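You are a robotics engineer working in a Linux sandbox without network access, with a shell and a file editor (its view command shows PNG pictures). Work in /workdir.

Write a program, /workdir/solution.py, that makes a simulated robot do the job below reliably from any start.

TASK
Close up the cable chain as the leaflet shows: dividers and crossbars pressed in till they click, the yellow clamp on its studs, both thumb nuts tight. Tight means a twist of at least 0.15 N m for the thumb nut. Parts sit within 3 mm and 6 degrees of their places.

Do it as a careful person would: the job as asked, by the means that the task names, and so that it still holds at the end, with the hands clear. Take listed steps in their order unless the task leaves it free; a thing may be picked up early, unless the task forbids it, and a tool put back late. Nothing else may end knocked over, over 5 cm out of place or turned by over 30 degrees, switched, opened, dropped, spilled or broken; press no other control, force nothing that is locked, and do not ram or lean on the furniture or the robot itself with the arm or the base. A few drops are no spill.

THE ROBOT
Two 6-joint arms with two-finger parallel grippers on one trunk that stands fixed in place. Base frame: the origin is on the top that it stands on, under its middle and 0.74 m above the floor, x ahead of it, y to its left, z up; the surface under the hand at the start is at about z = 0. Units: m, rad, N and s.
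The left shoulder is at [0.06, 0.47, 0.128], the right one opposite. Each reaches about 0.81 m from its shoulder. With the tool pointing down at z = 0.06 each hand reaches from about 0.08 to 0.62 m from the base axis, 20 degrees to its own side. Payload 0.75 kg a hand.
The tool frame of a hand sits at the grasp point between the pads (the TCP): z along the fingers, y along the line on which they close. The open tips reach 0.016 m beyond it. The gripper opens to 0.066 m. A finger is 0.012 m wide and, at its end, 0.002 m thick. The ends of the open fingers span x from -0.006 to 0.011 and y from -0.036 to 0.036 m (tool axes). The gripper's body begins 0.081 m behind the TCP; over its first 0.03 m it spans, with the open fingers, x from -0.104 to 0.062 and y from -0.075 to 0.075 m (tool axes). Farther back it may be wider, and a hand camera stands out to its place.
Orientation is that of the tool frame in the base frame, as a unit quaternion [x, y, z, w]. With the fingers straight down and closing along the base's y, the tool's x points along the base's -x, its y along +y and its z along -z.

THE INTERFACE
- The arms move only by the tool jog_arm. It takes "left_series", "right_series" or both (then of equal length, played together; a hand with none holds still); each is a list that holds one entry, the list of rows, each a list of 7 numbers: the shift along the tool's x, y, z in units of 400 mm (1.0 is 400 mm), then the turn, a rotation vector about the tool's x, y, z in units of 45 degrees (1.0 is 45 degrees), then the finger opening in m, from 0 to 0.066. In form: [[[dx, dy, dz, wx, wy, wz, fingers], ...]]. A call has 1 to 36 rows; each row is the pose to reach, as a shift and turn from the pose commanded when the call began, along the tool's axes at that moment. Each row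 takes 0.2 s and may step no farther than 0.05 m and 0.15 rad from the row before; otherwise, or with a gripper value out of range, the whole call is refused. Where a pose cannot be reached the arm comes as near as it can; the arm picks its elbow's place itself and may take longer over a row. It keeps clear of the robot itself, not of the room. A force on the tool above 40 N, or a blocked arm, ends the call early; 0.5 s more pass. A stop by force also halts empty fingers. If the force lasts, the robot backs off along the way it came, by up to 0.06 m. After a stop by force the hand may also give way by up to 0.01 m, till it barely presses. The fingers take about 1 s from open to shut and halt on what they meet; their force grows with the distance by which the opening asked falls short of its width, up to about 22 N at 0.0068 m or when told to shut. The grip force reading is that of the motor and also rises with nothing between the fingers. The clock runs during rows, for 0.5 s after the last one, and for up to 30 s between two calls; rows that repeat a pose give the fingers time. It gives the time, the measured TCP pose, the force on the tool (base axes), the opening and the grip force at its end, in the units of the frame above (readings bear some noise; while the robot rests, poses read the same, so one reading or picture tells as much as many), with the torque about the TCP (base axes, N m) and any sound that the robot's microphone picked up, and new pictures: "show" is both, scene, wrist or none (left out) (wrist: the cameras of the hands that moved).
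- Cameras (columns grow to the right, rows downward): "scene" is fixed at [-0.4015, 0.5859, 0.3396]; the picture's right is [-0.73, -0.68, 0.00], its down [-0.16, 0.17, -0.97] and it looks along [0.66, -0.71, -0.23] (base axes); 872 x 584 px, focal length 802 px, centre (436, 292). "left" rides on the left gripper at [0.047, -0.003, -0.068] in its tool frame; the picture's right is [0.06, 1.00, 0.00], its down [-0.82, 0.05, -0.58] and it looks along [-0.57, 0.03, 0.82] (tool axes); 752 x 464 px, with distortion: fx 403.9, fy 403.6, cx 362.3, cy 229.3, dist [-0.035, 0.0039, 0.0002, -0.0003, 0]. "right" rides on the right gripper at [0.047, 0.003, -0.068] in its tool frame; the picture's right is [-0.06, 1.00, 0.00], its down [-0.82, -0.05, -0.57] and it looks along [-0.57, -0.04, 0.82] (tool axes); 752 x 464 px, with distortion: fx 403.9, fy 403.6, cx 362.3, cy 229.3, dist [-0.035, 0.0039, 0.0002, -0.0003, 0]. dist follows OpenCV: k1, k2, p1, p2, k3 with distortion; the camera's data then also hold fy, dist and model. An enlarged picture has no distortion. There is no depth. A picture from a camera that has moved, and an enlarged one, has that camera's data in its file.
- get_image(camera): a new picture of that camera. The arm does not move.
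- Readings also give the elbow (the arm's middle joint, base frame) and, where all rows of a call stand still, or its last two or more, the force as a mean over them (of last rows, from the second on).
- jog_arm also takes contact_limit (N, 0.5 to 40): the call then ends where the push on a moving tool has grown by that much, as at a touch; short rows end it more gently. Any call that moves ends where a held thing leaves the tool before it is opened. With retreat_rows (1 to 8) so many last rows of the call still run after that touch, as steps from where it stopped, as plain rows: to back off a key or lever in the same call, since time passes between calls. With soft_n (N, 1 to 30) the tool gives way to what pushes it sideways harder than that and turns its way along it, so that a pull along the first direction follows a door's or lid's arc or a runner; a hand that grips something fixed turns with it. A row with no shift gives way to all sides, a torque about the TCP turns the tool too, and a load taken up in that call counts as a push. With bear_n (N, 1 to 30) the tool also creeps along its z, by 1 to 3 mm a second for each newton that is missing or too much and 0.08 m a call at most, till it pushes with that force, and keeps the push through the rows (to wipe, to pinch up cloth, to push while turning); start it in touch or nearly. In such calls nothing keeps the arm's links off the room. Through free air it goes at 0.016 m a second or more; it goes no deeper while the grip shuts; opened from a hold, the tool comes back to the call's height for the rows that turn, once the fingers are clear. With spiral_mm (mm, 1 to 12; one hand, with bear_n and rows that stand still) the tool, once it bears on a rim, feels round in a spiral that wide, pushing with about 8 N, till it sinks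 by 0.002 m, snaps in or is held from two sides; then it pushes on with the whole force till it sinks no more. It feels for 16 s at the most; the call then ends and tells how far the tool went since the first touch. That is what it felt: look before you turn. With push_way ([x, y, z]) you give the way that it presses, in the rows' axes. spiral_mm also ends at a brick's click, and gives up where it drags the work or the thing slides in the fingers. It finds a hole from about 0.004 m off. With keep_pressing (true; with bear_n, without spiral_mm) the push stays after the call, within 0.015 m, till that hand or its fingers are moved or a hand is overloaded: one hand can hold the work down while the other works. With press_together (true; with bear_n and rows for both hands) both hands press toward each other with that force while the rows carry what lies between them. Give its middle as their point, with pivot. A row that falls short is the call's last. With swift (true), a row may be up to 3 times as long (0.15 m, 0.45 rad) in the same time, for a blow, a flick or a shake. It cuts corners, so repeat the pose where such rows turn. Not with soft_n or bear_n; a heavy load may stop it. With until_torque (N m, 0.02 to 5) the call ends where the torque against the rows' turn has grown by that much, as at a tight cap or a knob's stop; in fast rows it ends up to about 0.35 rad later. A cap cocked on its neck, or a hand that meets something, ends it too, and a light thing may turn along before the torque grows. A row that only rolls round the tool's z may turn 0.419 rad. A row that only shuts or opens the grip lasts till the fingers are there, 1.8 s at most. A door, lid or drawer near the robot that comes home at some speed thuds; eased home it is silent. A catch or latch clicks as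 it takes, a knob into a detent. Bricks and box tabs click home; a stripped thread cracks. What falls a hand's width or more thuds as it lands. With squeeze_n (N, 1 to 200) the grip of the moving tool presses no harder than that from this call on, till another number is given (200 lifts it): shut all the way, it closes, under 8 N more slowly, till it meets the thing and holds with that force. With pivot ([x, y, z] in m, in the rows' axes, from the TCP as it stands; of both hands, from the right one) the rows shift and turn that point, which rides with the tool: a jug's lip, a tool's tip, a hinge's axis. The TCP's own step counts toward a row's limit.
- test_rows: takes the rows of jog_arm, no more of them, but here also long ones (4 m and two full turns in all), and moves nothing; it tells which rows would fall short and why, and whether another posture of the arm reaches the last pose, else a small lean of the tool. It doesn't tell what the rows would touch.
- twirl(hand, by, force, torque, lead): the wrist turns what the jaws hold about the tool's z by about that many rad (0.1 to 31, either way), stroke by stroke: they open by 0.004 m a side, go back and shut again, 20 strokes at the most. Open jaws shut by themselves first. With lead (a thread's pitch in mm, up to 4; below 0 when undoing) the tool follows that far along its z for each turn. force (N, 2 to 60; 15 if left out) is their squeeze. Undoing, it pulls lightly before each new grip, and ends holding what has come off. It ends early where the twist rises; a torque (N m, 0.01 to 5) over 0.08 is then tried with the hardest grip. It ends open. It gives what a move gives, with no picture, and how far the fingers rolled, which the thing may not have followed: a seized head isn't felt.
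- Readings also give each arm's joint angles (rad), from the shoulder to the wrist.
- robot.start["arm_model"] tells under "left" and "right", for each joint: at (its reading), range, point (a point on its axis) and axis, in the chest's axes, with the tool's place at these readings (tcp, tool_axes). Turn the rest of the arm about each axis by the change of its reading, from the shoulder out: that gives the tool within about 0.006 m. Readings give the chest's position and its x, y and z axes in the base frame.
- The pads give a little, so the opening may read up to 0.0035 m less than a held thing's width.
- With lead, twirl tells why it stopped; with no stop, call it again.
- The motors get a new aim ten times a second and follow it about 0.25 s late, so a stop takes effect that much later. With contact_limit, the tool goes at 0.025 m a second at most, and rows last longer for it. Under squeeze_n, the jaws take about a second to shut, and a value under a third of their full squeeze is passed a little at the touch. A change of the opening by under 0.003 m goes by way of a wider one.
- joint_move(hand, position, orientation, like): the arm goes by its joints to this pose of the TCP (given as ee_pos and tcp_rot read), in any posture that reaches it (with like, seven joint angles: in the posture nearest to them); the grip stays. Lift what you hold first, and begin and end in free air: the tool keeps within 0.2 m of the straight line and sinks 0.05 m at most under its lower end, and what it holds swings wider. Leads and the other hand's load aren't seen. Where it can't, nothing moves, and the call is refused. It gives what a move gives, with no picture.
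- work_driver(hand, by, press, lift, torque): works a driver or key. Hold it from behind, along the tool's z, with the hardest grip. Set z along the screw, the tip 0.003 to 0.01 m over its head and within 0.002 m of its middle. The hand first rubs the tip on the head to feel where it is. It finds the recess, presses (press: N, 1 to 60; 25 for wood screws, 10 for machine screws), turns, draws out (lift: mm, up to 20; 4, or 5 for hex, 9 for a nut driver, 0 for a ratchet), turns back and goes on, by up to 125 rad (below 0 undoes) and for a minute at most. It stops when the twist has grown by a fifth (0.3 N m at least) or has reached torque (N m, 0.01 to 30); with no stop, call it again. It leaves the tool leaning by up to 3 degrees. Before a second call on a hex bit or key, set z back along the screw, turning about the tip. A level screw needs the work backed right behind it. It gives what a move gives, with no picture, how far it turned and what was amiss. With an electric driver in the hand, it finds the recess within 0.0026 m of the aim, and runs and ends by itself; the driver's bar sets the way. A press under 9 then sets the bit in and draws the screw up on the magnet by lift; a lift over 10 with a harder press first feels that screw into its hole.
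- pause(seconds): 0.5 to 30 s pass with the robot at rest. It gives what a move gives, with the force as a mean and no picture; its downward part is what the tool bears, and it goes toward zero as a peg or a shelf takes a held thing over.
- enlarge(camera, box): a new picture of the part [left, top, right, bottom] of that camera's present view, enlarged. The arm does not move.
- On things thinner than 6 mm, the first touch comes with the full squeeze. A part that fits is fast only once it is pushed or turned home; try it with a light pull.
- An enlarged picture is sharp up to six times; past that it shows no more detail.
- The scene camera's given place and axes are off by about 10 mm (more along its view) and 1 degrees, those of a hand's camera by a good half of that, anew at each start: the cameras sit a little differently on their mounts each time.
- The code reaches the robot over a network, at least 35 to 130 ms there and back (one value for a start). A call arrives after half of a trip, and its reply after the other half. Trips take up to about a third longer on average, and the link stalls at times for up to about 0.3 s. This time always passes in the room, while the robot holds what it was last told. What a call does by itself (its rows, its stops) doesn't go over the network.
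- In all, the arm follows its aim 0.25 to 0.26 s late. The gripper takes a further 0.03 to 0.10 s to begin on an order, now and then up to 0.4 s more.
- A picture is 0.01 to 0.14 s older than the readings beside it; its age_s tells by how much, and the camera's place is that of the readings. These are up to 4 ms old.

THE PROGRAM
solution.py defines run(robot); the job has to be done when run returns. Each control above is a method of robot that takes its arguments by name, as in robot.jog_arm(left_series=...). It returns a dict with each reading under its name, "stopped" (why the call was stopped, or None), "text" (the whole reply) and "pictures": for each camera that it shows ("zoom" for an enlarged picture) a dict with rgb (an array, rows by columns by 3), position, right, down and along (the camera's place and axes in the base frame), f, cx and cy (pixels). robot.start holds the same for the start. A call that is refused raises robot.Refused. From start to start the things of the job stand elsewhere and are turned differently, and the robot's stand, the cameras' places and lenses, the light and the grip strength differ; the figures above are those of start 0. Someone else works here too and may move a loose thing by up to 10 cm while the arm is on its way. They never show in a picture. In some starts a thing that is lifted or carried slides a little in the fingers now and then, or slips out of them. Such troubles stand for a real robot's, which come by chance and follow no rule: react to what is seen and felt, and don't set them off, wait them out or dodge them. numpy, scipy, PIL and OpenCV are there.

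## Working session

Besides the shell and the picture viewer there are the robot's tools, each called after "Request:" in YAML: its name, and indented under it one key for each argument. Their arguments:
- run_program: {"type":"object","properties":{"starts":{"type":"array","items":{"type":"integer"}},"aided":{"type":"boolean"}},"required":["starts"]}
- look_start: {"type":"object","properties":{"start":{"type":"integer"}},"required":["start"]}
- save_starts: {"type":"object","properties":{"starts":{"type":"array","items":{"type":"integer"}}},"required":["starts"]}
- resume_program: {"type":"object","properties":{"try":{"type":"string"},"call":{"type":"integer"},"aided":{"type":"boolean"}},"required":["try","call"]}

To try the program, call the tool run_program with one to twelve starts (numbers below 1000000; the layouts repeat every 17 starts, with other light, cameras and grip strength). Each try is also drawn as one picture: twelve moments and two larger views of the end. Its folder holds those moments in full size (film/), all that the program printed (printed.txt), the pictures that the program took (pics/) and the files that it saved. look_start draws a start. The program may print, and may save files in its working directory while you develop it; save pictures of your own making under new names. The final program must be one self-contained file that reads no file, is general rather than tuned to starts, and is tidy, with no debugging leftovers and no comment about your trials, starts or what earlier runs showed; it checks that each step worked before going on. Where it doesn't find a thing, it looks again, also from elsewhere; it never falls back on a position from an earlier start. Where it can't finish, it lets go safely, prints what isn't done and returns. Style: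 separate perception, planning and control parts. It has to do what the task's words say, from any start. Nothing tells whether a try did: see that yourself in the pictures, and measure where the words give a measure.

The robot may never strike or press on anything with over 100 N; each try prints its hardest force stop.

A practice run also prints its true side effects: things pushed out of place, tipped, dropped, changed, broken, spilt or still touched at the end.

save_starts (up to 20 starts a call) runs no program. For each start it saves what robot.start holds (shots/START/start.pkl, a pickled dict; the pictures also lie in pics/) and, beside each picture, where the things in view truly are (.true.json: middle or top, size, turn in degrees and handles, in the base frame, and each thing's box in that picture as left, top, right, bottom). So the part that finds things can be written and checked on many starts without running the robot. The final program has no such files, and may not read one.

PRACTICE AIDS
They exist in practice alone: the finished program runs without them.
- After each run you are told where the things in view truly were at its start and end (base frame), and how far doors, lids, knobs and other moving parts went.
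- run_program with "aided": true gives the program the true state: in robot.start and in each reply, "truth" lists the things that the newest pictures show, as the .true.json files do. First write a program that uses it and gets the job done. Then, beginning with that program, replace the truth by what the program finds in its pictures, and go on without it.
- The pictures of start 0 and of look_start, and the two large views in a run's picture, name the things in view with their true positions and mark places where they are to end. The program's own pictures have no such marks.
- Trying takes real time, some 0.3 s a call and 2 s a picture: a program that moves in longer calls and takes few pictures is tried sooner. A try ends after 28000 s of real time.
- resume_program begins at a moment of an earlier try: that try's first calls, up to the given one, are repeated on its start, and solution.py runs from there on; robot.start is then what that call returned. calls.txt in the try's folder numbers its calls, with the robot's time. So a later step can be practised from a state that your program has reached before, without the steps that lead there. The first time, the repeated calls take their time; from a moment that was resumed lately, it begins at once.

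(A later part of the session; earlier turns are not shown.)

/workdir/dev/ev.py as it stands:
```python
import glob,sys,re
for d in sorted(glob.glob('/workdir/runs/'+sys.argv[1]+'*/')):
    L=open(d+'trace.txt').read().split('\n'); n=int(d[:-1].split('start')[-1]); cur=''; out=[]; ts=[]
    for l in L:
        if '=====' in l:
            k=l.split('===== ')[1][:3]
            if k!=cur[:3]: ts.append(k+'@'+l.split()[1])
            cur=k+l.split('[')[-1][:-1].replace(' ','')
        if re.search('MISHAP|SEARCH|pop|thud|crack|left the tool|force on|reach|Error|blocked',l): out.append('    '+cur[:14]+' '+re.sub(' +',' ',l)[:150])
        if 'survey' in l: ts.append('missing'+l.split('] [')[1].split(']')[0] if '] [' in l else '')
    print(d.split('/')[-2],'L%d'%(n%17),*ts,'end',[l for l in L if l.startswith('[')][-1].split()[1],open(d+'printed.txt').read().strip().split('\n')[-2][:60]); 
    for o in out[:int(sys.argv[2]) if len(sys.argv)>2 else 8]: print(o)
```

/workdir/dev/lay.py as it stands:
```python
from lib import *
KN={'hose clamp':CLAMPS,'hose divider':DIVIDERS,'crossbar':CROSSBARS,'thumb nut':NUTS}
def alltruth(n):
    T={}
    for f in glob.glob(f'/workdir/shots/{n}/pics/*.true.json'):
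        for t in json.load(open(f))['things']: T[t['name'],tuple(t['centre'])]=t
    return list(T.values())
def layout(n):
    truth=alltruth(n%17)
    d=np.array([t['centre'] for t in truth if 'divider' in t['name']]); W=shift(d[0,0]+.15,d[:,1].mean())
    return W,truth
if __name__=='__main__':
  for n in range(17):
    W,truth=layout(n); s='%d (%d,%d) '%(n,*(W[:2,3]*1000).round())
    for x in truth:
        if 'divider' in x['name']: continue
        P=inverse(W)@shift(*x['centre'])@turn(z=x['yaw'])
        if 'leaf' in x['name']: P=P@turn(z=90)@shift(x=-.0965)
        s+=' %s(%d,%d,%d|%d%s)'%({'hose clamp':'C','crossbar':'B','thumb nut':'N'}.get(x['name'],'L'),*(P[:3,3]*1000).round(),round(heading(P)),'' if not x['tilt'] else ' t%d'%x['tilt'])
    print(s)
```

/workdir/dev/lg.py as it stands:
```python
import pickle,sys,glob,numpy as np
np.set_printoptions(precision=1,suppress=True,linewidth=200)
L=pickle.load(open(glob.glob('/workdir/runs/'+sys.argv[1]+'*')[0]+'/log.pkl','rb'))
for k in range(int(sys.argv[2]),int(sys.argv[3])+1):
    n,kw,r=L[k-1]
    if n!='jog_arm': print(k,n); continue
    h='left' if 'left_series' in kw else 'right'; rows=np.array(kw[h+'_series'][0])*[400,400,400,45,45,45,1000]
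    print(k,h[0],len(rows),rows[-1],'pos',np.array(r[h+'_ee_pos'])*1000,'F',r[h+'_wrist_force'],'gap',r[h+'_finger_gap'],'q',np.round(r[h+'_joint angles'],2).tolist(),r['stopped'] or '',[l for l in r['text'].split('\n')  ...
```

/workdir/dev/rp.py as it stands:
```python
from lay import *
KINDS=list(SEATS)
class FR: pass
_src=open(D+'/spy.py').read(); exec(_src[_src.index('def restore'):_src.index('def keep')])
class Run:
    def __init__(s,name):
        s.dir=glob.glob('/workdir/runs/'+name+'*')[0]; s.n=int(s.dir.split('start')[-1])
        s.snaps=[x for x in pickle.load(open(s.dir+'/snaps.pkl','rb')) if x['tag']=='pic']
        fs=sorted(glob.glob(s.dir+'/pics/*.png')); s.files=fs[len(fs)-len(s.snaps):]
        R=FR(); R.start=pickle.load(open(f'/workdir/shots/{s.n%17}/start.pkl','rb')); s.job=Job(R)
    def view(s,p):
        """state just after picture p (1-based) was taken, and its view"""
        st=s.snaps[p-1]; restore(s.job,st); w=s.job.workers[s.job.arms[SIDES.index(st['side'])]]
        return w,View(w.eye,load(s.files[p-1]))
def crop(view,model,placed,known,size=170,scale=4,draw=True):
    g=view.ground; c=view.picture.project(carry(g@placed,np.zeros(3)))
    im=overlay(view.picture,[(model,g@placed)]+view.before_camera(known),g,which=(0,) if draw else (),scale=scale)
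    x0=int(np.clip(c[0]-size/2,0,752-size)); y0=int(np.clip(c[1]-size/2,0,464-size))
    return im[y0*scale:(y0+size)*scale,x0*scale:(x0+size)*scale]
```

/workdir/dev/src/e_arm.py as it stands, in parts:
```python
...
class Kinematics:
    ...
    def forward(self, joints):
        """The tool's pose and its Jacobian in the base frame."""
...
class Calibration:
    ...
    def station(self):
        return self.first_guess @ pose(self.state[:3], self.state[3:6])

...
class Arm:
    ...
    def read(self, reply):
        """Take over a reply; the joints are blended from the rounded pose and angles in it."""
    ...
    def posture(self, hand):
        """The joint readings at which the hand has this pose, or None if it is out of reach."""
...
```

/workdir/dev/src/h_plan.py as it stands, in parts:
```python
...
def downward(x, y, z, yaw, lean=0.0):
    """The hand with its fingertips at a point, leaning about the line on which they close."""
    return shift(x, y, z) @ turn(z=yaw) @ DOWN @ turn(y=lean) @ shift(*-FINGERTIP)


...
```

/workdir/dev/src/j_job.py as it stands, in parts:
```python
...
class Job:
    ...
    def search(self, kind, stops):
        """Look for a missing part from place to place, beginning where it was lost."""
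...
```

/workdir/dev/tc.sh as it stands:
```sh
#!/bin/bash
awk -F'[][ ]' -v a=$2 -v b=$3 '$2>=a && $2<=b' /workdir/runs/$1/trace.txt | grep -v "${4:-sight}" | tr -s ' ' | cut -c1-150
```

Request:
run_program:
  starts: [209,210]

```text
start 209: the program ran to its end; ended at 553 s after 408 calls; force stops 1, the hardest at 46 N; side effects: none; picture: runs/044_start209/film.png
truly, at the start (base frame, m): hose clamp middle [0.232, -0.249, 0.009], turned 117.0 degrees; hose divider middle [0.255, 0.085, 0.026], turned 0.0 degrees; hose divider middle [0.255, 0.041, 0.026], turned 0.0 degrees; hose divider middle [0.255, -0.003, 0.026], turned 0.0 degrees; hose divider middle [0.255, -0.047, 0.026], turned 0.0 degrees; hose divider middle [0.255, -0.091, 0.026], turned 0.0 degrees; hose divider middle [0.255, -0.135, 0.026], turned 0.0 degrees; crossbar middle [0.217, 0.213, 0.004], turned 27.0 degrees; crossbar middle [0.303, 0.302, 0.012], turned 0.0 degrees; crossbar middle [0.35, 0.302, 0.012], turned 1.0 degrees; crossbar middle [0.404, 0.306, 0.012], turned 3.0 degrees; crossbar middle [0.484, 0.241, 0.009], turned 1.0 degrees; thumb nut middle [0.116, 0.025, 0.008], turned 146.0 degrees; thumb nut middle [0.097, -0.238, 0.008], turned -167.0 degrees; cable chain leaflet middle [0.614, -0.098, 0.133], turned -96.0 degrees
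truly, at the end (base frame, m): hose clamp middle [0.231, -0.249, 0.009], turned 116.0 degrees; hose divider middle [0.422, 0.065, 0.023], turned 90.0 degrees; hose divider middle [0.388, 0.065, 0.023], turned 90.0 degrees; hose divider middle [0.388, -0.055, 0.023], turned -90.0 degrees; hose divider middle [0.388, -0.175, 0.023], turned -90.0 degrees; hose divider middle [0.422, -0.055, 0.023], turned 90.0 degrees; hose divider middle [0.413, -0.182, 0.023], turned 52.0 degrees; crossbar middle [0.217, 0.213, 0.004], turned 27.0 degrees; crossbar middle [0.303, 0.302, 0.012], turned 0.0 degrees; crossbar middle [0.35, 0.302, 0.012], turned 1.0 degrees; crossbar middle [0.404, 0.306, 0.012], turned 3.0 degrees; crossbar middle [0.484, 0.241, 0.009], turned 1.0 degrees; thumb nut middle [0.116, 0.025, 0.008], turned 146.0 degrees; thumb nut middle [0.097, -0.238, 0.008], turned -167.0 degrees
dropped
dropped
dropped
a divider is not where it was
missed the divider
missed the divider
missed the divider
missed the divider
missed the divider
right arm stopped in row 2 (right hand): the force on the tool passed its limit at 46 N (the readings are from after the stop); the commanded pose is now the measured one
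the divider does not go in
Not fitted: 1 divider(s).
calls 408 pics 80 cpu 51

start 210: the program ran to its end; ended at 614 s after 429 calls; force stops 0; side effects: none; picture: runs/044_start210/film.png
truly, at the start (base frame, m): hose clamp middle [0.238, -0.248, 0.009], turned 5.0 degrees; hose divider middle [0.255, 0.135, 0.026], turned 0.0 degrees; hose divider middle [0.255, 0.091, 0.026], turned 0.0 degrees; hose divider middle [0.255, 0.047, 0.026], turned 0.0 degrees; hose divider middle [0.255, 0.003, 0.026], turned 0.0 degrees; hose divider middle [0.255, -0.041, 0.026], turned 0.0 degrees; hose divider middle [0.255, -0.085, 0.026], turned 0.0 degrees; crossbar middle [0.166, 0.341, 0.004], turned 33.0 degrees; crossbar middle [0.289, 0.357, 0.012], turned 3.0 degrees; crossbar middle [0.35, 0.352, 0.012], turned 1.0 degrees; crossbar middle [0.402, 0.354, 0.012], turned -2.0 degrees; crossbar middle [0.53, 0.323, 0.004], turned -17.0 degrees; thumb nut middle [0.296, 0.063, 0.008], turned -90.0 degrees; thumb nut middle [0.314, -0.127, 0.008], turned 20.0 degrees; cable chain leaflet middle [0.598, 0.024, 0.133], turned -84.0 degrees
truly, at the end (base frame, m): hose clamp middle [0.238, -0.248, 0.009], turned 5.0 degrees; hose divider middle [0.422, 0.115, 0.023], turned 90.0 degrees; hose divider middle [0.388, 0.115, 0.023], turned -90.0 degrees; hose divider middle [0.388, -0.005, 0.023], turned 90.0 degrees; hose divider middle [0.255, 0.114, 0.013], turned 179.0 degrees; hose divider middle [0.422, -0.005, 0.023], turned 90.0 degrees; hose divider middle [0.422, -0.125, 0.023], turned 90.0 degrees; crossbar middle [0.166, 0.341, 0.004], turned 33.0 degrees; crossbar middle [0.289, 0.357, 0.012], turned 3.0 degrees; crossbar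 middle [0.35, 0.352, 0.012], turned 1.0 degrees; crossbar middle [0.402, 0.354, 0.012], turned -2.0 degrees; crossbar middle [0.53, 0.323, 0.004], turned -17.0 degrees; thumb nut middle [0.296, 0.063, 0.008], turned -90.0 degrees; thumb nut middle [0.314, -0.127, 0.008], turned 20.0 degrees
dropped
dropped
dropped
a divider is not where it was
a divider is not where it was
missed the divider
missed the divider
missed the divider
the fingers do not get around the divider
missed the divider
missed the divider
missed the divider
the fingers do not get around the divider
Not fitted: 1 divider(s).
calls 429 pics 78 cpu 69
```

```bash
cd /workdir/dev; python3 ev.py 044 30; grep -n DROPPED ../runs/044*/trace.txt
```

```text
044_start209 L5 missing0, 0, 0, 0 div@63s end 553s Not fitted: 1 divider(s).
    div17.90.23. [39 86s p14] MISHAP dropped
    div17.90.23. [43 90s p14] SEARCH divider [-148.5 110.4 49.9]
    div17.-30.23. [109 173s p26] MISHAP dropped
    div17.-30.23. [113 176s p26] SEARCH divider [-92.3 -25.4 88.5]
    div17.-150.23. [168 256s p37] MISHAP dropped
    div17.-150.23. [172 259s p37] SEARCH divider [ -8.1 -144.6 88. ]
    div17.-150.23. [177 272s p39] MISHAP a divider is not where it was
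    div17.-150.23. [180 275s p39] SEARCH divider [ -21.6 -150.2 22.6]
    div17.-150.23. [232 358s p51] MISHAP missed the divider
    div17.-150.23. [246 373s p53] MISHAP missed the divider
    div17.-150.23. [261 389s p55] MISHAP missed the divider
    div17.-150.23. [277 406s p57] MISHAP missed the divider
    div17.-150.23. [289 418s p59] MISHAP missed the divider
    div17.-150.23. [317 453s p63] ! stopped in row 2 (right hand): the force on the tool passed its limit at 46 N (the reading None
    div17.-150.23. [318 454s p63] MISHAP right arm stopped in row 2 (right hand): the force on the tool passed its limit at 46 N (the readings are from after the stop); 
    div-17.-150.23 [375 513s p74] MISHAP the divider does not go in
044_start210 L6 missing0, 0, 0, 0 div@64s end 614s Not fitted: 1 divider(s).
    div17.90.23. [39 87s p14] MISHAP dropped
    div17.90.23. [43 91s p14] SEARCH divider [-148.4 110.3 48.7]
    div17.-30.23. [102 171s p25] MISHAP dropped
    div17.-30.23. [105 173s p25] SEARCH divider [-93.4 -26.3 90.6]
    div17.-150.23. [167 267s p36] MISHAP dropped
    div17.-150.23. [170 271s p36] SEARCH divider [ -9.8 -143. 93.6]
    div17.-150.23. [174 284s p38] MISHAP a divider is not where it was
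    div17.-150.23. [190 307s p41] MISHAP a divider is not where it was
    div-17.-150.23 [308 484s p61] MISHAP missed the divider
    div-17.-150.23 [344 524s p66] MISHAP missed the divider
    div-17.-150.23 [357 538s p68] MISHAP missed the divider
    div-17.-150.23 [368 549s p70] MISHAP the fingers do not get around the divider
    div-17.-150.23 [382 564s p72] MISHAP missed the divider
    div-17.-150.23 [397 579s p74] MISHAP missed the divider
    div-17.-150.23 [410 592s p76] MISHAP missed the divider
    div-17.-150.23 [424 606s p78] MISHAP the fingers do not get around the divider
../runs/044_start209/trace.txt:44:[39 86s p14]  DROPPED at [-148.5  110.4   49.9]
../runs/044_start209/trace.txt:131:[109 173s p26]  DROPPED at [-92.3 -25.4  88.5]
../runs/044_start209/trace.txt:219:[168 256s p37]  DROPPED at [  -8.1 -144.6   88. ]
../runs/044_start210/trace.txt:46:[39 87s p14]  DROPPED at [-148.4  110.3   48.7]
../runs/044_start210/trace.txt:126:[102 171s p25]  DROPPED at [-93.4 -26.3  90.6]
../runs/044_start210/trace.txt:215:[167 267s p36]  DROPPED at [  -9.8 -143.    93.6]
```

```bash
cd /workdir/dev; ./tc.sh 044_start209 39 105 "sight\|NONE\|move" | head -70; echo; ./tc.sh 044_start209 168 262 "sight\|NONE\|move"
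```

```text
[39 86s p14] DROPPED at [-148.5 110.4 49.9]
[39 86s p14] MISHAP dropped
[39 86s p14] RECOVER
[43 90s p14] ===== divider [17. 90. 23.]
[43 90s p14] SEARCH divider [-148.5 110.4 49.9]
[45 97s p15] fit divider 0.99 48 at [-149.7 110. 26.2] change [ 0.3 -0. 0.2 -0.2 -0.4 -1.6]
[45 97s p15] fit divider 0.97 52 at [-150. 65.8 26. ] change [ 0. -0.2 -0. -0. 0.1 -0.2]
[45 97s p15] fit divider 0.98 39 at [-150. 21.5 25.8] change [-0. -0.5 -0.2 -0.1 0.2 -0. ]
[45 97s p15] fit divider 1.00 31 at [-149.9 -22.5 25.9] change [ 0.1 -0.5 -0.1 0.8 -0.2 0.2]
[45 97s p15] approach left cost 0.2 margin 6 final True part [-150. 110. 26.] yaw 180>-90 lean 0
[47 99s p16] fit divider 0.84 69 at [-150.3 110.5 25.6] change [-0.3 0.5 -0.4 0.2 -0.8 -1.3]
[49 101s p17] fit divider 0.94 110 at [-150. 110.3 25.7] change [ 0.3 -0.2 0.1 -0.2 1.1 -0.2]
[53 106s p17] picked gap 2.8 [ 0.2 0. 0.2 0. -0.1 0. ]
[55 110s p18] fit divider 0.99 105 at [19. 88.7 57.3] change [ 0.3 -0. 0.4 0. -0.2 0.1]
[57 112s p19] fit divider 0.91 89 at [17.3 90.4 33.3] change [ 0.3 -0. -1. 0. 0.3 -0. ]
[59 114s p19] aim 2 calls [0.5 0.3 0. ]
[60 115s p19] sink 5.5 0N load [-1. 1.8 6.1 0.5 0.1 0.2] F [-9.7 9.5 0.9]
[61 116s p19] sink 3.0 3N load [-1.1 1.8 5.8 0.5 0.1 0.2] F [ 4.3 -3.7 10.7]
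[63 117s p20] fit divider 0.94 101 at [14.9 91.5 35.9] change [-0. 0. 0. 0.1 0. 0.1]
[66 120s p20] aim 3 calls [-0.4 -0.6 -0. ]
[67 121s p20] sink 6.9 0N load [-1. 0. 5.4 -0.1 -0.2 -0.4] F [-11.2 11. 0.2]
[68 122s p20] sink 3.0 3N load [-0.9 -0.2 3. 0.1 -0.1 -0.4] F [0.3 0.1 2.5]
[69 123s p20] ! heard: snap
[69 123s p20] sink 1.0 6N load [-0.7 -0.2 -0.2 -0. -0.2 -0.4] F [ 6.9 -5.9 5.9]
[69 123s p20] release
[72 126s p20] ===== divider [-17. 90. 23.]
[72 126s p20] approach left cost 0.2 margin 6 final True part [-150. 66. 26.] yaw 180>-90 lean 0
[74 131s p21] fit divider 0.94 82 at [-150. 66.1 26.2] change [ 0. 0.1 0.2 -0. 0.1 0.4]
[76 132s p22] fit divider 0.97 117 at [-149.9 66. 26.6] change [ 0.1 -0.2 0.4 0.1 0.1 -0.2]
[78 135s p22] sink 2.0 0N tips [-151. 66.4 29.6] F [-0.6 0.7 2.4]
[81 138s p22] picked gap 2.8 [ 0.5 0. 0.8 0. -0.3 0. ]
[83 142s p23] fit divider 0.99 101 at [-16.1 89.4 52.6] change [ 0.1 0. -0.8 0.1 0.3 0.1]
[85 144s p24] fit divider 0.96 95 at [-16.9 88.5 37. ] change [ 0. -0. -0.1 -0.1 0.1 0. ]
[91 150s p24] aim 6 calls [ 0. -0.2 -0. ]
[92 151s p24] sink 10.0 0N load [ 0.3 -0.5 4.8 0.6 0.3 -0.1] F [-3.5 3.3 1.2]
[93 152s p24] sink 2.8 3N load [-0.2 -0. 1.4 0.8 0.5 -0. ] F [ 2.5 -2.3 3.5]
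[94 153s p24] ! heard: snap
[94 153s p24] sink 1.0 6N load [-0. -0.3 -0.8 0.7 0.5 -0. ] F [ 0.8 -2.8 8.2]
[94 153s p24] release
[97 156s p24] ===== divider [ 17. -30. 23.]
[98 160s p24] approach right cost 0.2 margin 6 final True part [-150. -22. 26.] yaw 0>90 lean 0
[100 163s p25] fit divider 0.93 64 at [-149.9 -21.9 25.7] change [ 0.1 0.1 -0.3 0.1 -0. -0.3]
[102 164s p26] fit divider 0.71 93 at [-149.5 -22. 25.3] change [ 0.4 -0.2 -0.4 -0.2 -0.1 0.1]

[168 256s p37] DROPPED at [ -8.1 -144.6 88. ]
[168 256s p37] MISHAP dropped
[168 256s p37] RECOVER
[172 259s p37] ===== divider [ 17. -150. 23.]
[172 259s p37] SEARCH divider [ -8.1 -144.6 88. ]
[174 261s p38] fit divider 1.00 45 at [ 17.1 -30. 23.2] change [-0. -0.1 0.2 -0.4 0.1 0.1]
[174 261s p38] fit divider 1.00 35 at [-16.9 -29.9 23.1] change [ 0.1 -0.1 0.1 -0.3 -0.1 0.5]
[174 261s p38] fit divider 0.68 46 at [ -21.6 -150.2 22.6] change [-0.2 4.6 -0.4 -0.2 -0.1 -0.2]
[174 261s p38] approach right cost 1.6 margin 3 final True part [ -21.6 -150.2 22.6] yaw -90>90 lean 0
[177 272s p39] MISHAP a divider is not where it was
[177 272s p39] RECOVER
[180 275s p39] ===== divider [ 17. -150. 23.]
[180 275s p39] SEARCH divider [ -21.6 -150.2 22.6]
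[183 286s p40] fit divider 1.00 34 at [-16.9 -29.8 23.2] change [ 0.2 -0.1 0.2 0.1 -0.5 0.1]
[187 299s p42] fit divider 0.89 61 at [-17. -29.8 23.2] change [ 0.2 -0. 0.2 -0. -0.6 0.1]
[189 307s p43] fit divider 1.00 24 at [-17.1 -30. 23. ] change [ 0. 0.1 0. 0.2 0.5 -0.3]
[189 307s p43] approach right cost 14.0 margin 3 final False part [-96.7 -45.7 1. ] yaw 82>90 lean -20
[191 313s p44] fit divider 1.00 101 at [-96.7 -45.4 1.4] change [-0. 0.4 -0.3 0.5 -0.1 -1. ]
[193 315s p45] fit divider 1.00 173 at [-96.6 -45.3 1.5] change [ 0.1 0.1 -0.1 0. -0. 0.2]
[194 316s p45] aim 0 calls [-0.4 0.1 -0. ]
[195 317s p45] sink 7.4 2N tips [-98.4 -53.6 1.5] F [-4. -5.2 3.5]
[198 320s p45] picked gap 24.8 [ 0.3 0. 0.3 0. -0.5 0. ]
[198 320s p45] lay_down
[200 322s p46] fit divider 0.97 175 at [-151.3 2. 35.4] change [ 0.1 -0.3 0.5 -0. -0.1 0.2]
[202 325s p46] sink 4.1 1N load [-2. -0.8 -0.5 -0.4 0.1 0. ] F [-2.5 -4.2 3. ]
[202 325s p46] release
[205 328s p46] approach right cost 12.6 margin 6 final False part [-152. 1.2 12.5] yaw 90>90 lean -38
[207 332s p47] fit divider 0.99 106 at [-152.3 1.4 12.9] change [-0.4 0.4 -0.2 -0.1 -0.1 -0.1]
[209 334s p48] fit divider 1.00 200 at [-152.4 1.5 13.1] change [-0. 0.2 -0.1 0.1 -0.1 0. ]
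[211 336s p48] aim 1 calls [-0.1 -0.5 0. ]
[212 337s p48] sink 8.1 2N tips [-152.8 -7.9 14.6] F [-1.2 -2.7 5.5]
[215 340s p48] picked gap 24.8 [-0.9 0. 0.4 0. -0.9 0. ]
[215 340s p48] lay_down
[217 342s p49] fit divider 0.94 148 at [-150.5 90.6 30.7] change [ 0. -0.3 -0.1 0.1 -0. -0.4]
[219 344s p49] sink 1.8 1N load [-1. -1. -0.4 -0.2 0.6 0.1] F [-0.8 -1.4 4.2]
[219 344s p49] release
[222 348s p49] approach right cost 10.3 margin 6 final False part [-151. 89. 12.6] yaw 90>-90 lean 52
[224 351s p50] fit divider 0.95 104 at [-151. 88.7 12.9] change [ 0. 0.3 0.4 -0.5 -0.2 0.4]
[226 352s p51] fit divider 0.98 153 at [-151.1 88.2 12.6] change [-0.1 -0.3 0.5 0.1 0.1 0.1]
[229 356s p51] aim 2 calls [0.1 0.1 0.1]
[230 357s p51] sink 6.4 2N tips [-151.2 79. 11.7] F [-0.1 -0.7 1.8]
[232 358s p51] MISHAP missed the divider
[232 358s p51] RECOVER
[236 363s p51] ===== divider [ 17. -150. 23.]
[236 363s p51] approach right cost 11.9 margin 6 final False part [-151.1 88.2 12.6] yaw 90>-90 lean 52
[238 365s p52] fit divider 0.97 104 at [-151.1 87.6 13.6] change [-0. 1. 0.6 -0.3 0. 0. ]
[240 367s p53] fit divider 0.99 192 at [-150.9 88.8 12.9] change [ 0.2 -0.7 -1.3 0.3 -0. -0. ]
[243 370s p53] aim 2 calls [ 0. -0.3 0.1]
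[244 371s p53] sink 8.2 2N tips [-150.9 78.9 10.6] F [-1.7 -5.3 0.7]
[246 373s p53] MISHAP missed the divider
[246 373s p53] RECOVER
[250 378s p53] ===== divider [ 17. -150. 23.]
[250 378s p53] approach right cost 13.2 margin 6 final False part [-150.9 88.8 12.9] yaw 90>-90 lean 52
[252 380s p54] fit divider 1.00 108 at [-151. 88.3 13.1] change [-0. 0.1 0.5 -0.1 0.2 0. ]
[254 382s p55] fit divider 0.98 195 at [-150.9 88.8 12.9] change [ 0.1 -0.2 -0.5 0.1 -0.1 -0. ]
[258 386s p55] aim 3 calls [-0.3 0.2 0.1]
[259 387s p55] sink 8.8 2N tips [-151.8 80. 10.3] F [-1.3 -3.5 1.9]
[261 389s p55] MISHAP missed the divider
[261 389s p55] RECOVER
```

```bash
cd /workdir/dev; ./tc.sh 044_start209 289 408 "sight\|NONE\|move\|aim" | cut -c1-120; ./tc.sh 044_start210 167 192 "sight\|NONE\|move\|aim"
```

```text
[289 418s p59] MISHAP missed the divider
[289 418s p59] RECOVER
[293 423s p59] ===== divider [ 17. -150. 23.]
[293 423s p59] approach right cost 17.8 margin 6 final False part [-151. 88.6 13. ] yaw 90>-90 lean 52
[295 425s p60] fit divider 0.88 97 at [-151. 88.6 13. ] change [-0. -0.1 0. -0.1 -0.1 -0. ]
[297 427s p61] fit divider 0.99 197 at [-150.9 88.9 12.8] change [ 0.1 -0.1 -0.3 0. 0.1 0.1]
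[299 429s p61] sink 5.7 2N tips [-151.8 80.2 15. ] F [-1.6 -6.7 7.9]
[302 432s p61] picked gap 24.8 [-0.1 0. 0.8 0. -0.9 0. ]
[302 432s p61] lay_down
[304 440s p62] fit divider 0.97 163 at [-148.1 -24.9 59.6] change [-0.1 0.8 -0.5 0.2 0.1 -0.2]
[306 442s p63] fit divider 0.94 155 at [-148.8 -22.4 38.1] change [ 0. 0. -0. 0.1 -0. 0. ]
[317 453s p63] ! stopped in row 2 (right hand): the force on the tool passed its limit at 46 N (the reading None
[318 454s p63] MISHAP right arm stopped in row 2 (right hand): the force on the tool passed its limit at 46 N (the readi
[318 454s p63] RECOVER
[318 454s p63] lay_down
[320 456s p64] fit divider 0.99 173 at [-148.5 -21.8 57. ] change [ 0. -0.1 -0.1 -0. -0.1 0. ]
[322 458s p65] fit divider 0.93 156 at [-149.6 -22.3 37.7] change [-0. 0. -0. 0.1 0.1 0. ]
[326 462s p65] sink 2.7 0N load [-1.1 0.6 2.3 -3. -3.4 0.5] F [-3.7 -4.4 2.2]
[327 463s p65] sink 0.3 3N load [-1.4 -0.1 0.5 -3.2 -3.2 0.4] F [-0.7 -1.3 4.3]
[328 464s p65] sink 0.5 1N load [-1.5 -0.1 0.4 -3.2 -2.9 0.3] F [-3.9 -7.1 5.6]
[328 464s p65] release
[331 467s p65] ===== divider [ -17. -150. 23.]
[331 467s p65] approach right cost 0.2 margin 6 final True part [-151.5 -22.1 26.4] yaw 0>90 lean 0
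[333 472s p66] fit divider 0.81 74 at [-150.6 -22. 26. ] change [-0.9 -0.2 -0.4 -3.2 -2.7 -0.4]
[335 474s p67] fit divider 0.60 90 at [-150.1 -22.2 25.4] change [-0.5 0.3 -0.6 0.1 0.5 0.2]
[339 479s p67] picked gap 2.8 [0.5 0. 1. 0. 0.1 0. ]
[341 483s p68] fit divider 0.82 105 at [ -15.9 -150. 55.8] change [-0.3 0. 0.8 -0.2 0.5 -0.2]
[343 485s p69] fit divider 0.95 115 at [ -15.3 -150.2 35.3] change [ 0.4 -0.1 -1.1 0.1 0.3 0.2]
[345 487s p69] sink 7.8 0N load [-0.8 1.4 6.3 -0.7 0.5 0.4] F [-5.2 -4.2 3.7]
[346 488s p69] sink 3.0 3N load [-1. 2.3 5.7 -0.6 0.4 0.4] F [ 0.8 2.1 10.4]
[348 489s p70] fit divider 0.96 118 at [ -15.9 -148.9 33.7] change [ 0. -0. -0.1 -0. 0. -0. ]
[349 490s p70] sink 6.7 0N load [-0.4 2.2 7.1 -0.3 0.2 0.1] F [-7. -3.4 6.6]
[350 491s p70] sink 3.0 3N load [-1.5 3.4 6. -0.2 0.4 0. ] F [-7.4 -3.6 7.6]
[352 492s p71] fit divider 0.96 120 at [ -15.2 -150.5 36.5] change [ 0. 0. 0. 0. -0. 0.]
[359 499s p71] sink 10.4 0N load [-0.9 2.1 6.5 -1.1 -0.4 -0.5] F [-7.9 -6.2 4. ]
[360 500s p71] sink 3.0 3N load [-1.3 2.6 6. -1.2 -0.4 -0.5] F [-1. -0.9 7.9]
[362 501s p72] fit divider 0.94 107 at [ -17.4 -148.2 33.7] change [ 0. -0. -0.1 -0. 0.1 0. ]
[364 504s p72] sink 6.6 0N load [-1. 0.5 5.7 -1. 0.3 -0.2] F [-4.2 -3.1 2.7]
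[365 505s p72] sink 3.0 3N load [-1.2 1.1 5.3 -0.9 0.3 -0.1] F [-1.9 -2. 7.3]
[367 506s p73] fit divider 0.97 118 at [ -16.9 -149.4 36.3] change [-0. 0. 0. -0. -0. -0.1]
[369 508s p73] sink 9.6 0N load [-1.7 2.6 5.8 -0.4 0.1 0. ] F [-4.9 -3.1 3. ]
[370 509s p73] sink 3.0 3N load [-1.6 2.5 5.7 -0.5 0.1 -0.1] F [-0.5 -1.7 7.6]
[372 510s p74] fit divider 0.97 121 at [ -16.8 -148.9 36.3] change [-0. 0. 0.1 0.1 -0. -0. ]
[374 512s p74] sink 9.6 0N load [-0.5 -0.5 5.5 -0.6 0.4 0. ] F [-3.7 -1.4 4. ]
[375 513s p74] sink 3.0 3N load [-0.2 -0.2 5.1 -0.6 0.3 -0. ] F [0.8 2. 7.7]
[375 513s p74] MISHAP the divider does not go in
[375 513s p74] RECOVER
[375 513s p74] lay_down
[377 518s p75] fit divider 0.77 88 at [-148.7 23.6 57.3] change [ 0. 0. -0. 0.1 0.1 -0.1]
[379 519s p76] fit divider 0.72 90 at [-150. 22. 38.8] change [ 0.1 -0.1 -0.2 -0.1 0.1 -0.1]
[382 523s p76] sink 7.9 0N load [ 0.3 -0.2 4.4 -0.5 0.2 -0.2] F [0.3 1. 3. ]
[383 524s p76] sink 2.4 3N load [-0.1 -0.7 0.9 -0.5 0.3 -0.2] F [1.8 4.3 3.7]
[384 525s p76] sink 0.9 1N load [-0.2 -0.8 0.2 -0.6 0.4 -0.2] F [-1.7 -2.5 1.2]
[384 525s p76] release
[387 528s p76] ===== divider [ -17. -150. 23.]
[387 528s p76] approach right cost 0.2 margin 6 final True part [-150.2 21.2 26.2] yaw -0>90 lean 0
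[389 530s p77] fit divider 0.90 67 at [-150.4 21.4 26.2] change [-0.2 0.2 -0. 0.8 -0.6 -0.2]
[391 531s p78] fit divider 0.65 102 at [-150.4 21.4 26.3] change [ 0. -0. 0.1 0.1 0.3 0. ]
[395 536s p78] picked gap 2.8 [-0.6 0. 0.7 0. -0.2 0. ]
[397 541s p79] fit divider 0.79 108 at [ -16.4 -151.9 55.5] change [-0.2 -0. -0. -0.1 -0.1 -0.2]
[399 542s p80] fit divider 0.90 104 at [ -17.4 -150.8 36.2] change [ 0. 0. -0.1 0.1 0. 0.2]
[402 545s p80] sink 8.8 0N load [ 0.6 0.8 5.7 -0. -0.1 0.4] F [-5. -3.7 3.4]
[403 546s p80] sink 3.0 3N load [-0.2 -0.1 1.5 -0.4 0.4 0.4] F [-3.7 -1.4 3.4]
[404 547s p80] ! heard: snap | stops so far: 1, the hardest at 46 N
[404 547s p80] sink 1.0 6N load [-0.1 0.3 -0.1 -0.4 0.5 0.5] F [1.9 2.1 7.7]
[404 547s p80] release
[167 267s p36] DROPPED at [ -9.8 -143. 93.6]
[167 267s p36] MISHAP dropped
[167 267s p36] RECOVER
[170 271s p36] ===== divider [ 17. -150. 23.]
[170 271s p36] SEARCH divider [ -9.8 -143. 93.6]
[172 278s p37] fit divider 1.00 56 at [ 16.9 -29.9 23.3] change [ 0.1 0.1 0.3 0.3 -0.2 0.2]
[172 278s p37] fit divider 1.00 51 at [-16.8 -29.9 23.2] change [ 0.1 -0.2 0.2 -0.6 -0.2 0.8]
[172 278s p37] fit divider 0.56 39 at [ -21.4 -149.9 22.7] change [ 0.1 4.4 -0.3 0.4 0. -0. ]
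[172 278s p37] fit divider 0.92 77 at [ -5. -179. 22.5] change [ 0.5 20.5 -0.7 -12.7 3.5 -5.7]
[172 278s p37] fit divider 0.94 35 at [ -5.2 -179.6 20.2] change [ 0.3 7.2 1.6 -0.3 12.2 7.3]
[172 278s p37] fit divider 0.90 56 at [ -5.1 -179.2 21.9] change [ -2.1 -4.1 -0.3 -13.8 4.6 3.6]
[172 278s p37] fit divider 0.69 44 at [ -4.6 -179. 21.5] change [ 1.1 -8.5 2. -8.1 -13.5 -1.3]
[172 278s p37] fit divider 0.74 42 at [ -4.6 -178.8 23.7] change [-1.6 2.3 3.9 -9.9 -3.1 1.2]
[172 278s p37] fit divider 0.63 54 at [ -1.4 -173.3 51.8] change [-0.2 4.2 -1.6 -7.9 -3.4 -3.9]
[172 278s p37] approach right cost 1.4 margin 6 final True part [ -21.4 -149.9 22.7] yaw 90>90 lean 0
[174 284s p38] fit divider 0.93 20 at [ 17.1 -29.7 23.3] change [ 0.3 -0.1 0.3 -0.4 -0.6 -0.2]
[174 284s p38] MISHAP a divider is not where it was
[174 284s p38] RECOVER
[177 287s p38] ===== divider [ 17. -150. 23.]
[179 292s p39] fit divider 0.95 137 at [ -5.1 -177.9 23.8] change [ 2.2 3.4 -0. -10.2 2. -5.1]
[181 296s p40] fit divider 0.94 135 at [ -5.2 -177.9 23.8] change [-0.1 0. -0. -0.3 -0.1 0.4]
[185 300s p40] sink 5.2 0N tips [ -3.7 -177.7 33.3] F [-1.5 -1.6 2.7]
[186 301s p40] sink 1.0 2N tips [ -4.9 -178.9 31.7] F [2. 0.6 2.3]
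[188 305s p40] inspect
[190 307s p41] fit divider 1.00 16 at [ 17. -29.8 23.2] change [ 0.2 -0. 0.2 -0. -0.5 -0.1]
[190 307s p41] fit divider 0.94 21 at [-17.2 -29.9 23.2] change [ 0.1 0.2 0.2 0.1 -0.1 0.8]
[190 307s p41] fit divider 0.77 158 at [ -5.1 -178.1 24.2] change [ -3.5 11.2 -0.1 -11.1 3.6 2. ]
[190 307s p41] fit divider 0.78 158 at [ -5.1 -178.2 24.4] change [ 1.3 -1.6 -0.9 -11.2 3.6 1.8]
[190 307s p41] fit divider 0.51 109 at [ -5. -178.2 24.5] change [ 1.3 1.5 4.8 -11.7 -3.4 -1.8]
[190 307s p41] MISHAP a divider is not where it was
[190 307s p41] RECOVER
```

```bash
cd /workdir/dev; cat t32.py; python3 t32.py 044_start209:38 044_start209:39 044_start210:37 044_start210:38
```

```text
from rp import *
ims=[]
for a in sys.argv[1:]:
    name,p=a.split(':'); R=Run(name); w,v=R.view(int(p)); B=R.job.bench; B.sight(v,[(w.load.kind.model,v.hand@w.grip)] if w.load else [])
    if w.load: part=Part(w.load.kind,v.hand@w.grip)
    else: part=min(B.loose,key=lambda q:np.linalg.norm(q.placed[:3,3]-carry(v.hand,FINGERTIP)))
    f=B.fit(v,part,STRAYS,(16,6,3)); P=f.placed if f else part.placed; print(a,tw(part.placed),f and (tw(f.placed),f.support,f.count))
    ims.append(overlay(v.picture,[(part.kind.model,v.ground@P)]+v.before_camera(B.known([part])),v.ground,scale=1))
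cv2.imwrite('/tmp/m.png',montage(ims,2))
044_start209:38 [-96.73 -45.72   1.04  88.75  -6.83  -5.55] (array([-95.62, -46.79,   4.65,  88.69,  -7.14,  -4.52]), np.float64(0.7820166517563177), np.int64(95))
044_start209:39 [ -21.6  -150.18   22.6    -0.07   -0.22   89.79] None
044_start210:37 [ -91.12 -151.84    7.62    0.3    -0.2    -5.6 ] (array([ -91.22, -152.18,    7.66,    0.36,    0.26,   -9.86]), np.float64(0.9856440260903238), np.int64(84))
044_start210:38 [  -5.24 -179.61   20.18   76.78   58.84   69.3 ] (array([  -4.9 , -178.21,   24.15,   66.22,   57.97,   70.15]), np.float64(0.813594039098134), np.int64(103))
```

View /tmp/m.png

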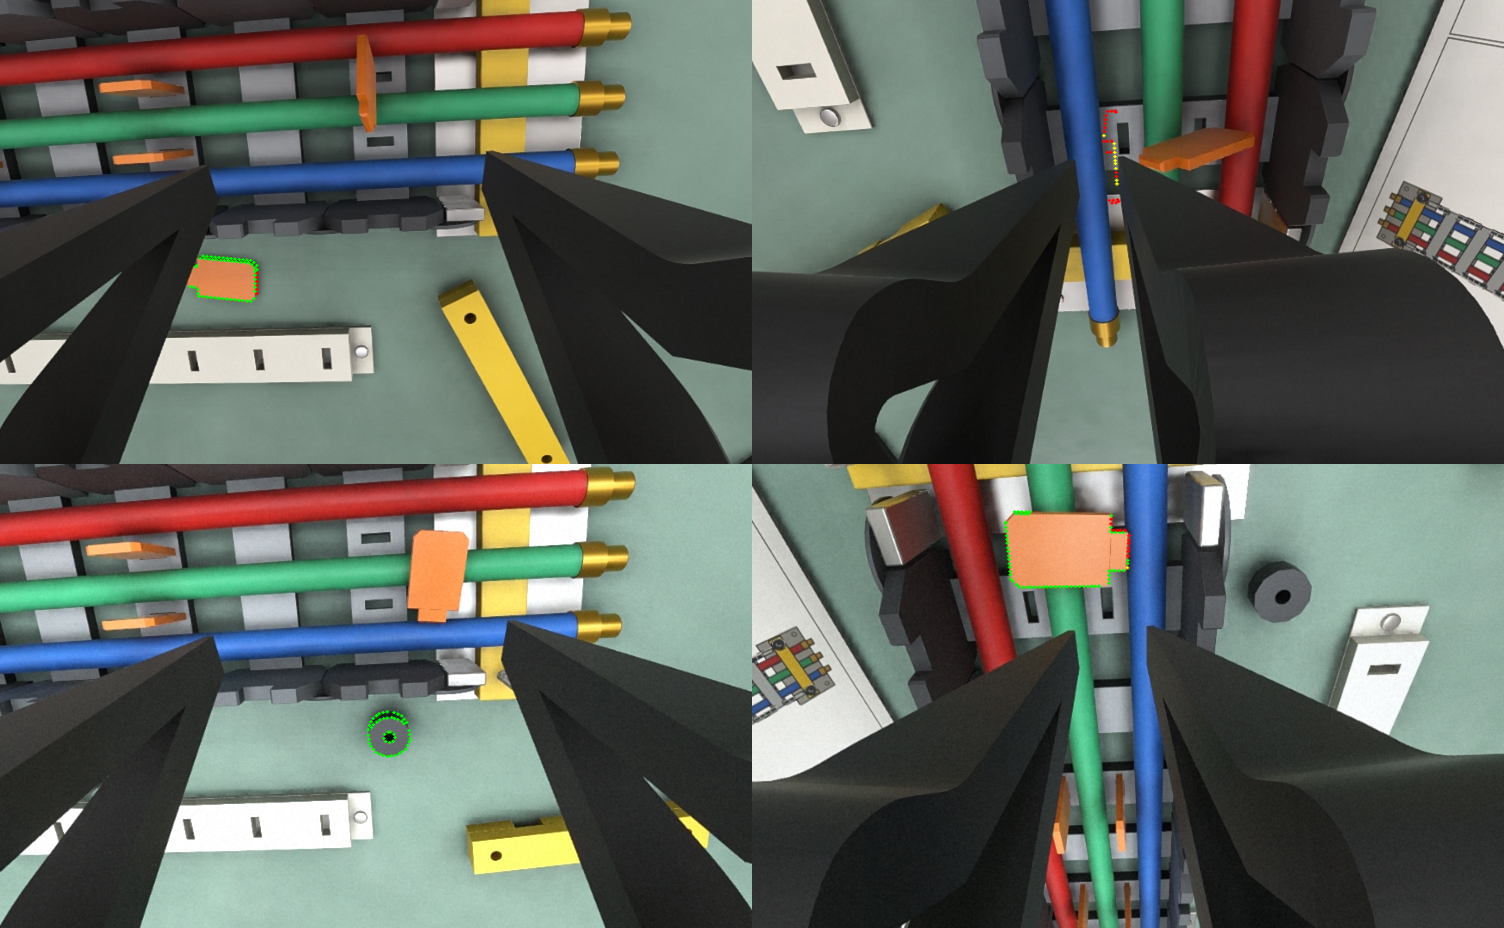

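```bash
cd /workdir/dev; cat > sl.py <<'E'
import glob,re,sys,numpy as np
for d in sorted(glob.glob('/workdir/runs/0[3-9]*/trace.txt')):
    L=open(d).read().split('\n'); out=[]; held=False; n=0; kind=''
    for l in L:
        if '=====' in l: kind=l.split('===== ')[1][:3]
        if 'picked' in l: held=True; n+=1
        if re.search('release|RECOVER',l): held=False
        if 'left the tool' in l and '!' in l or 'slipped out' in l: out.append('%s#%d:OUT'%(kind,n))
        m=re.search(r'fit .* change \[(.*)\]',l)
        if held and m:
            v=np.array(m.group(1).split(),float)
            if np.abs(v[:3]).max()>2.6 or np.abs(v[3:5]).max()>4: out.append('%s#%d:%s'%(kind,n,v.round().astype(int)))
    if out: print(d.split('/')[-2],*out[:7])
E
python3 sl.py
```

```text
032_start120 div#2:[ 0  0 -1  1 10 -1] div#2:[  0   0   1   0 -10   1] div#5:[ 0  0  1  0 -5 -1] div#8:[-2  0 -1 -1 -8  0] div#8:[-2  0 -4  0  1 -1]
032_start121 div#4:[ 2  0 -2  0  5  0] div#5:[-1  0  1  0  9  0]
032_start125 div#2:[-2  0 -3  0  1  1] div#3:[-1  0  3  0  1  1] div#4:[-1  0  0  0  7  2] div#4:[ 0  0  1  1 -8  0] div#5:[-3  0 -1  0  6  1]
033_start137 cro#7:[0 1 3 2 0 0]
033_start138 div#3:[-4  0 -2 -1  1  0] div#3:[ -2   0  -3   0 -10  -1] div#3:[ 2 -1 -9  1  8  0] cro#10:[ 0  0 -3  3  0  0]
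033_start145 div#6:[0 0 3 0 0 0]
035_start154 cro#13:[  0   0   2 -17  -1   0]
035_start155 cro#11:[ 0 -2 -8  2  0  0] cro#13:[  0 -10  -8  -2   0   0]
035_start158 cro#8:OUT cro#10:OUT
035_start160 div#4:[ 0  0 -3  0  0  0]
035_start161 thu#14:OUT thu#15:OUT thu#17:OUT thu#17:OUT
035_start162 thu#16:OUT thu#17:OUT
035_start169 div#2:[ 0  0 -3  0  0  0] div#4:[ 0  0 -3  0  1  0] div#6:[ 0  0 -3  0 -1  0] cro#10:[  0   2   2 -16   0   1] cro#10:[0 0 1 4 0 0]
037_start173 cro#7:[ 0  0 -2  4  0  0] cro#10:[ 0  0 -2  4  0  0] thu#15:OUT
037_start179 div#6:[0 0 6 0 1 0]
037_start186 div#6:[ 0  0 -3  0  0  0] cro#8:OUT cro#11:[  0  -6   2 -17   0   0] cro#11:[  1   5  14 -24   1   2] cro#11:[ 0  0 -3 12  0 -1] cro#11:[ 0  0  2 -6  0  0] cro#11:[ 0  1 -2  5  0  0]
038_start190 cro#11:[ 0  0  2 -4  0  0] cro#13:[0 5 0 0 0 0]
039_start204 cro#7:OUT cla#14:OUT thu#15:OUT thu#15:OUT thu#15:OUT thu#15:OUT thu#15:OUT
039_start208 cro#7:OUT cro#14:[ -1   1  10 -20   0   3] cro#14:[  0   5   0 -12   0   0] cro#14:[ 1 -2 -7 -5 -1 -3]
041_start204 #0:OUT
042_start204 #0:OUT
043_start204 #0:OUT
```

```bash
cd /workdir/dev; cat rp.py; cat > t43.py <<'E'
from rp import *
import re,collections
R=Run('044_start209'); w,v=R.view(63); job=R.job
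for arm in job.arms:
  for P in ((-150,0,40),(0,-150,50),(58,-215,50),(0,90,50)):
    row=[]
    s=arm.shoulder; out=np.degrees(np.arctan2(P[1]/1000-s[1],P[0]/1000-s[0]))
    for lean in (-52,-30,-10,0,10,30,52):
        h=downward(*np.array(P)/1000,out,lean); q=arm.posture(h)
        if q is None: row.append('    --    '); continue
        J=arm.kinematics.forward(q)[1]; H=job.calibration.station@h
        r=J[:3]+np.cross(J[3:].T,H[:3,:3]@np.array([0,0,.04])).T
        f=np.c_[np.eye(2),-r[:2,1]/r[2,1]]@r
        row.append('%3.0f/%3.0f e%3.0f/%3.0f'%(1000*np.linalg.norm(f[:,4]),1000*r[2,4],1000*np.linalg.norm(f[:,2]),1000*r[2,2]))
    print(arm.side[0],P,' | '.join(row))
C=collections.Counter()
for d in glob.glob('/workdir/runs/03[7-9]*/trace.txt'):
    lean=0
    for l in open(d):
        if m:=re.search(r'lean (-?\d+)',l): lean=int(m.group(1))
        if m:=re.search(r'aim (\d+) calls',l): C[lean,'all']+=1; C[lean,'n']+=int(m.group(1)); C[lean,'10']+=int(m.group(1))>=10
for lean in sorted({k[0] for k in C}): print(lean,C[lean,'all'],'mean %.1f'%(C[lean,'n']/C[lean,'all']),C[lean,'10'])
E
python3 t43.py
```

```text
from lay import *
KINDS=list(SEATS)
class FR: pass
_src=open(D+'/spy.py').read(); exec(_src[_src.index('def restore'):_src.index('def keep')])
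class Run:
    def __init__(s,name):
        s.dir=glob.glob('/workdir/runs/'+name+'*')[0]; s.n=int(s.dir.split('start')[-1])
        s.snaps=[x for x in pickle.load(open(s.dir+'/snaps.pkl','rb')) if x['tag']=='pic']
        fs=sorted(glob.glob(s.dir+'/pics/*.png')); s.files=fs[len(fs)-len(s.snaps):]
        R=FR(); R.start=pickle.load(open(f'/workdir/shots/{s.n%17}/start.pkl','rb')); s.job=Job(R)
    def view(s,p):
        """state just after picture p (1-based) was taken, and its view"""
        st=s.snaps[p-1]; restore(s.job,st); w=s.job.workers[s.job.arms[SIDES.index(st['side'])]]
        return w,View(w.eye,load(s.files[p-1]))
def crop(view,model,placed,known,size=170,scale=4,draw=True):
    g=view.ground; c=view.picture.project(carry(g@placed,np.zeros(3)))
    im=overlay(view.picture,[(model,g@placed)]+view.before_camera(known),g,which=(0,) if draw else (),scale=scale)
    x0=int(np.clip(c[0]-size/2,0,752-size)); y0=int(np.clip(c[1]-size/2,0,464-size))
    return im[y0*scale:(y0+size)*scale,x0*scale:(x0+size)*scale]
l (-150, 0, 40) 116/-188 e292/-398 | 185/-119 e288/-378 | 228/-41 e263/-327 | 240/  1 e238/-294 | 245/ 42 e196/-258 |     --     |     --    
l (0, -150, 50) 127/-188 e171/-478 |     --     |     --     |     --     |     --     |     --     |     --    
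l (58, -215, 50)     --     |     --     |     --     |     --     |     --     |     --     |     --    
l (0, 90, 50) 119/-188 e291/-404 | 188/-119 e287/-382 | 229/-41 e261/-329 | 240/  1 e235/-295 | 244/ 42 e190/-258 |     --     |     --    
r (-150, 0, 40) 111/-188 e304/-378 | 183/-118 e303/-363 | 227/-40 e289/-313 | 240/  2 e273/-282 | 246/ 43 e249/-248 |     --     |     --    
r (0, -150, 50) 112/-188 e309/-377 | 184/-119 e309/-361 | 227/-40 e299/-310 | 240/  1 e288/-278 | 246/ 43 e270/-244 | 234/121 e206/-177 |     --    
r (58, -215, 50) 113/-188 e307/-380 | 184/-119 e307/-364 | 228/-40 e296/-313 | 240/  1 e283/-280 | 245/ 43 e263/-246 | 234/121 e190/-179 |     --    
r (0, 90, 50) 124/-187 e247/-441 | 190/-118 e223/-409 |     --     |     --     |     --     |     --     |     --    
-30 1 mean 2.0 0
-20 23 mean 4.1 5
-10 29 mean 2.3 1
0 256 mean 2.1 5
10 17 mean 3.8 3
```

```bash
cd /workdir/dev; cat lags.py | head -20; python3 lg.py 044_start209 305 318 | cut -c1-220
```

```text
from lay import *
def chain(name):
    d=glob.glob('/workdir/runs/'+name+'*')[0]; n=int(d.split('start')[-1]); L=pickle.load(open(d+'/log.pkl','rb'))
    st=pickle.load(open(f'/workdir/shots/{n%17}/start.pkl','rb'))
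    K={s:Kinematics(st['arm_model'][s],st['chest position']) for s in SIDES}
    cmd={}; q={}; out=[]
    for k,(name,kw,r) in enumerate(L,1):
        if name not in('jog_arm','joint_move'): continue
        s=kw['hand'] if name=='joint_move' else 'left' if 'left_series' in kw else 'right'
        ang=np.array(r[s+'_joint angles'])[MOVING_JOINTS]
        if name=='joint_move':
            cmd[s]=K[s].solve(pose(kw['position'],Rotation.from_quat(kw['orientation']).as_rotvec()),ang); q[s]=ang; continue
        T=K[s].forward(cmd[s])[0]; path=[cmd[s]]
        for row in kw[s+'_series'][0]: path.append(K[s].solve(T@pose(np.array(row[:3])*.4,np.array(row[3:6])*np.pi/4),path[-1]))
        cmd[s]=ang.copy() if r['stopped'] else path[-1]
        out.append(dict(k=k,s=s,path=np.array(path),q0=q[s],q=ang,stopped=r['stopped'],F=r[s+'_wrist_force'],pos=r[s+'_ee_pos'],lever=-K[s].forward(ang)[1][2],n=n)); q[s]=ang
    return out
if __name__=='__main__':
    np.set_printoptions(precision=0,suppress=True,linewidth=220)
    for o in chain(sys.argv[1]):
305 r 3 [-13.3  -3.8  14.1   0.7   0.6  -0.1   0. ] pos [251.7 -64.4  50.4] F [0.9, 1.8, 3.6] gap 0.0248 q [0.91, 0.23, 0.0, 2.23, 1.73, 0.53, 0.88]  []
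306 get_image
307 r 2 [ 5.2  2.4 -0.2 -2.2 -1.3 -1.7  0. ] pos [249.4 -61.6  46.6] F [1.7, 0.1, 0.3] gap 0.0248 q [0.94, 0.23, 0.0, 2.23, 1.76, 0.48, 0.85]  []
308 r 2 [ 7.   5.5 -7.   1.5  3.9  1.3  0. ] pos [253.  -62.6  55.2] F [-0.6, 0.3, -0.4] gap 0.0248 q [0.9, 0.23, 0.0, 2.23, 1.77, 0.56, 0.84]  []
309 r 2 [ 3.4  1.3 -2.5  0.6  1.5  0.5  0. ] pos [253.8 -61.4  61.1] F [-0.2, 0.6, 0.5] gap 0.0248 q [0.88, 0.23, 0.0, 2.23, 1.79, 0.6, 0.82]  []
310 r 2 [ 8.8  4.1 -7.4  1.4  3.8  3.   0. ] pos [257.4 -62.   71.7] F [-2.3, -0.5, 0.2] gap 0.0248 q [0.85, 0.23, 0.0, 2.23, 1.8, 0.68, 0.85]  []
311 r 2 [ 9.   2.7 -6.8  1.4  3.5  2.4  0. ] pos [261.4 -64.2  82. ] F [-1.5, -0.1, 0.0] gap 0.0248 q [0.81, 0.23, 0.0, 2.23, 1.81, 0.76, 0.87]  []
312 r 2 [ 5.6  0.6 -3.9  1.   2.   0.7  0. ] pos [262.1 -65.3  89.1] F [-3.6, -1.6, -0.2] gap 0.0248 q [0.79, 0.23, 0.0, 2.23, 1.81, 0.81, 0.87]  []
313 r 2 [ 3.3 -0.  -2.3  0.6  1.1  1.6  0. ] pos [263.  -65.5  93.2] F [-2.1, -0.9, -0.2] gap 0.0248 q [0.78, 0.23, 0.0, 2.22, 1.82, 0.83, 0.88]  []
314 r 2 [ 4.5  0.3 -2.7  0.8  1.5  1.2  0. ] pos [264.3 -67.2  98.1] F [-1.0, -0.1, -0.2] gap 0.0248 q [0.77, 0.23, 0.0, 2.22, 1.82, 0.87, 0.9]  []
315 r 2 [ 1.8 -0.5 -1.3  0.4  0.6 -0.1  0. ] pos [263.9 -67.  100.3] F [-4.0, -2.2, -0.6] gap 0.0248 q [0.76, 0.23, 0.0, 2.22, 1.82, 0.88, 0.91]  []
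316 r 2 [ 2.4 -0.3 -1.3  0.3  0.7  0.3  0. ] pos [264.6 -66.5 103.5] F [-2.7, -2.1, 0.4] gap 0.0248 q [0.76, 0.23, 0.0, 2.22, 1.83, 0.9, 0.9]  []
317 r 2 [-72.2   5.5  21.4   1.5  -6.3   7.4   0. ] pos [266.9 -68.3  76. ] F [1.6, 1.0, 2.8] gap 0.0248 q [0.75, 0.3, 0.0, 2.22, 1.83, 0.9, 0.93] stopped in row 2 (right hand): the force on the tool passed its limit at 
318 joint_move
```

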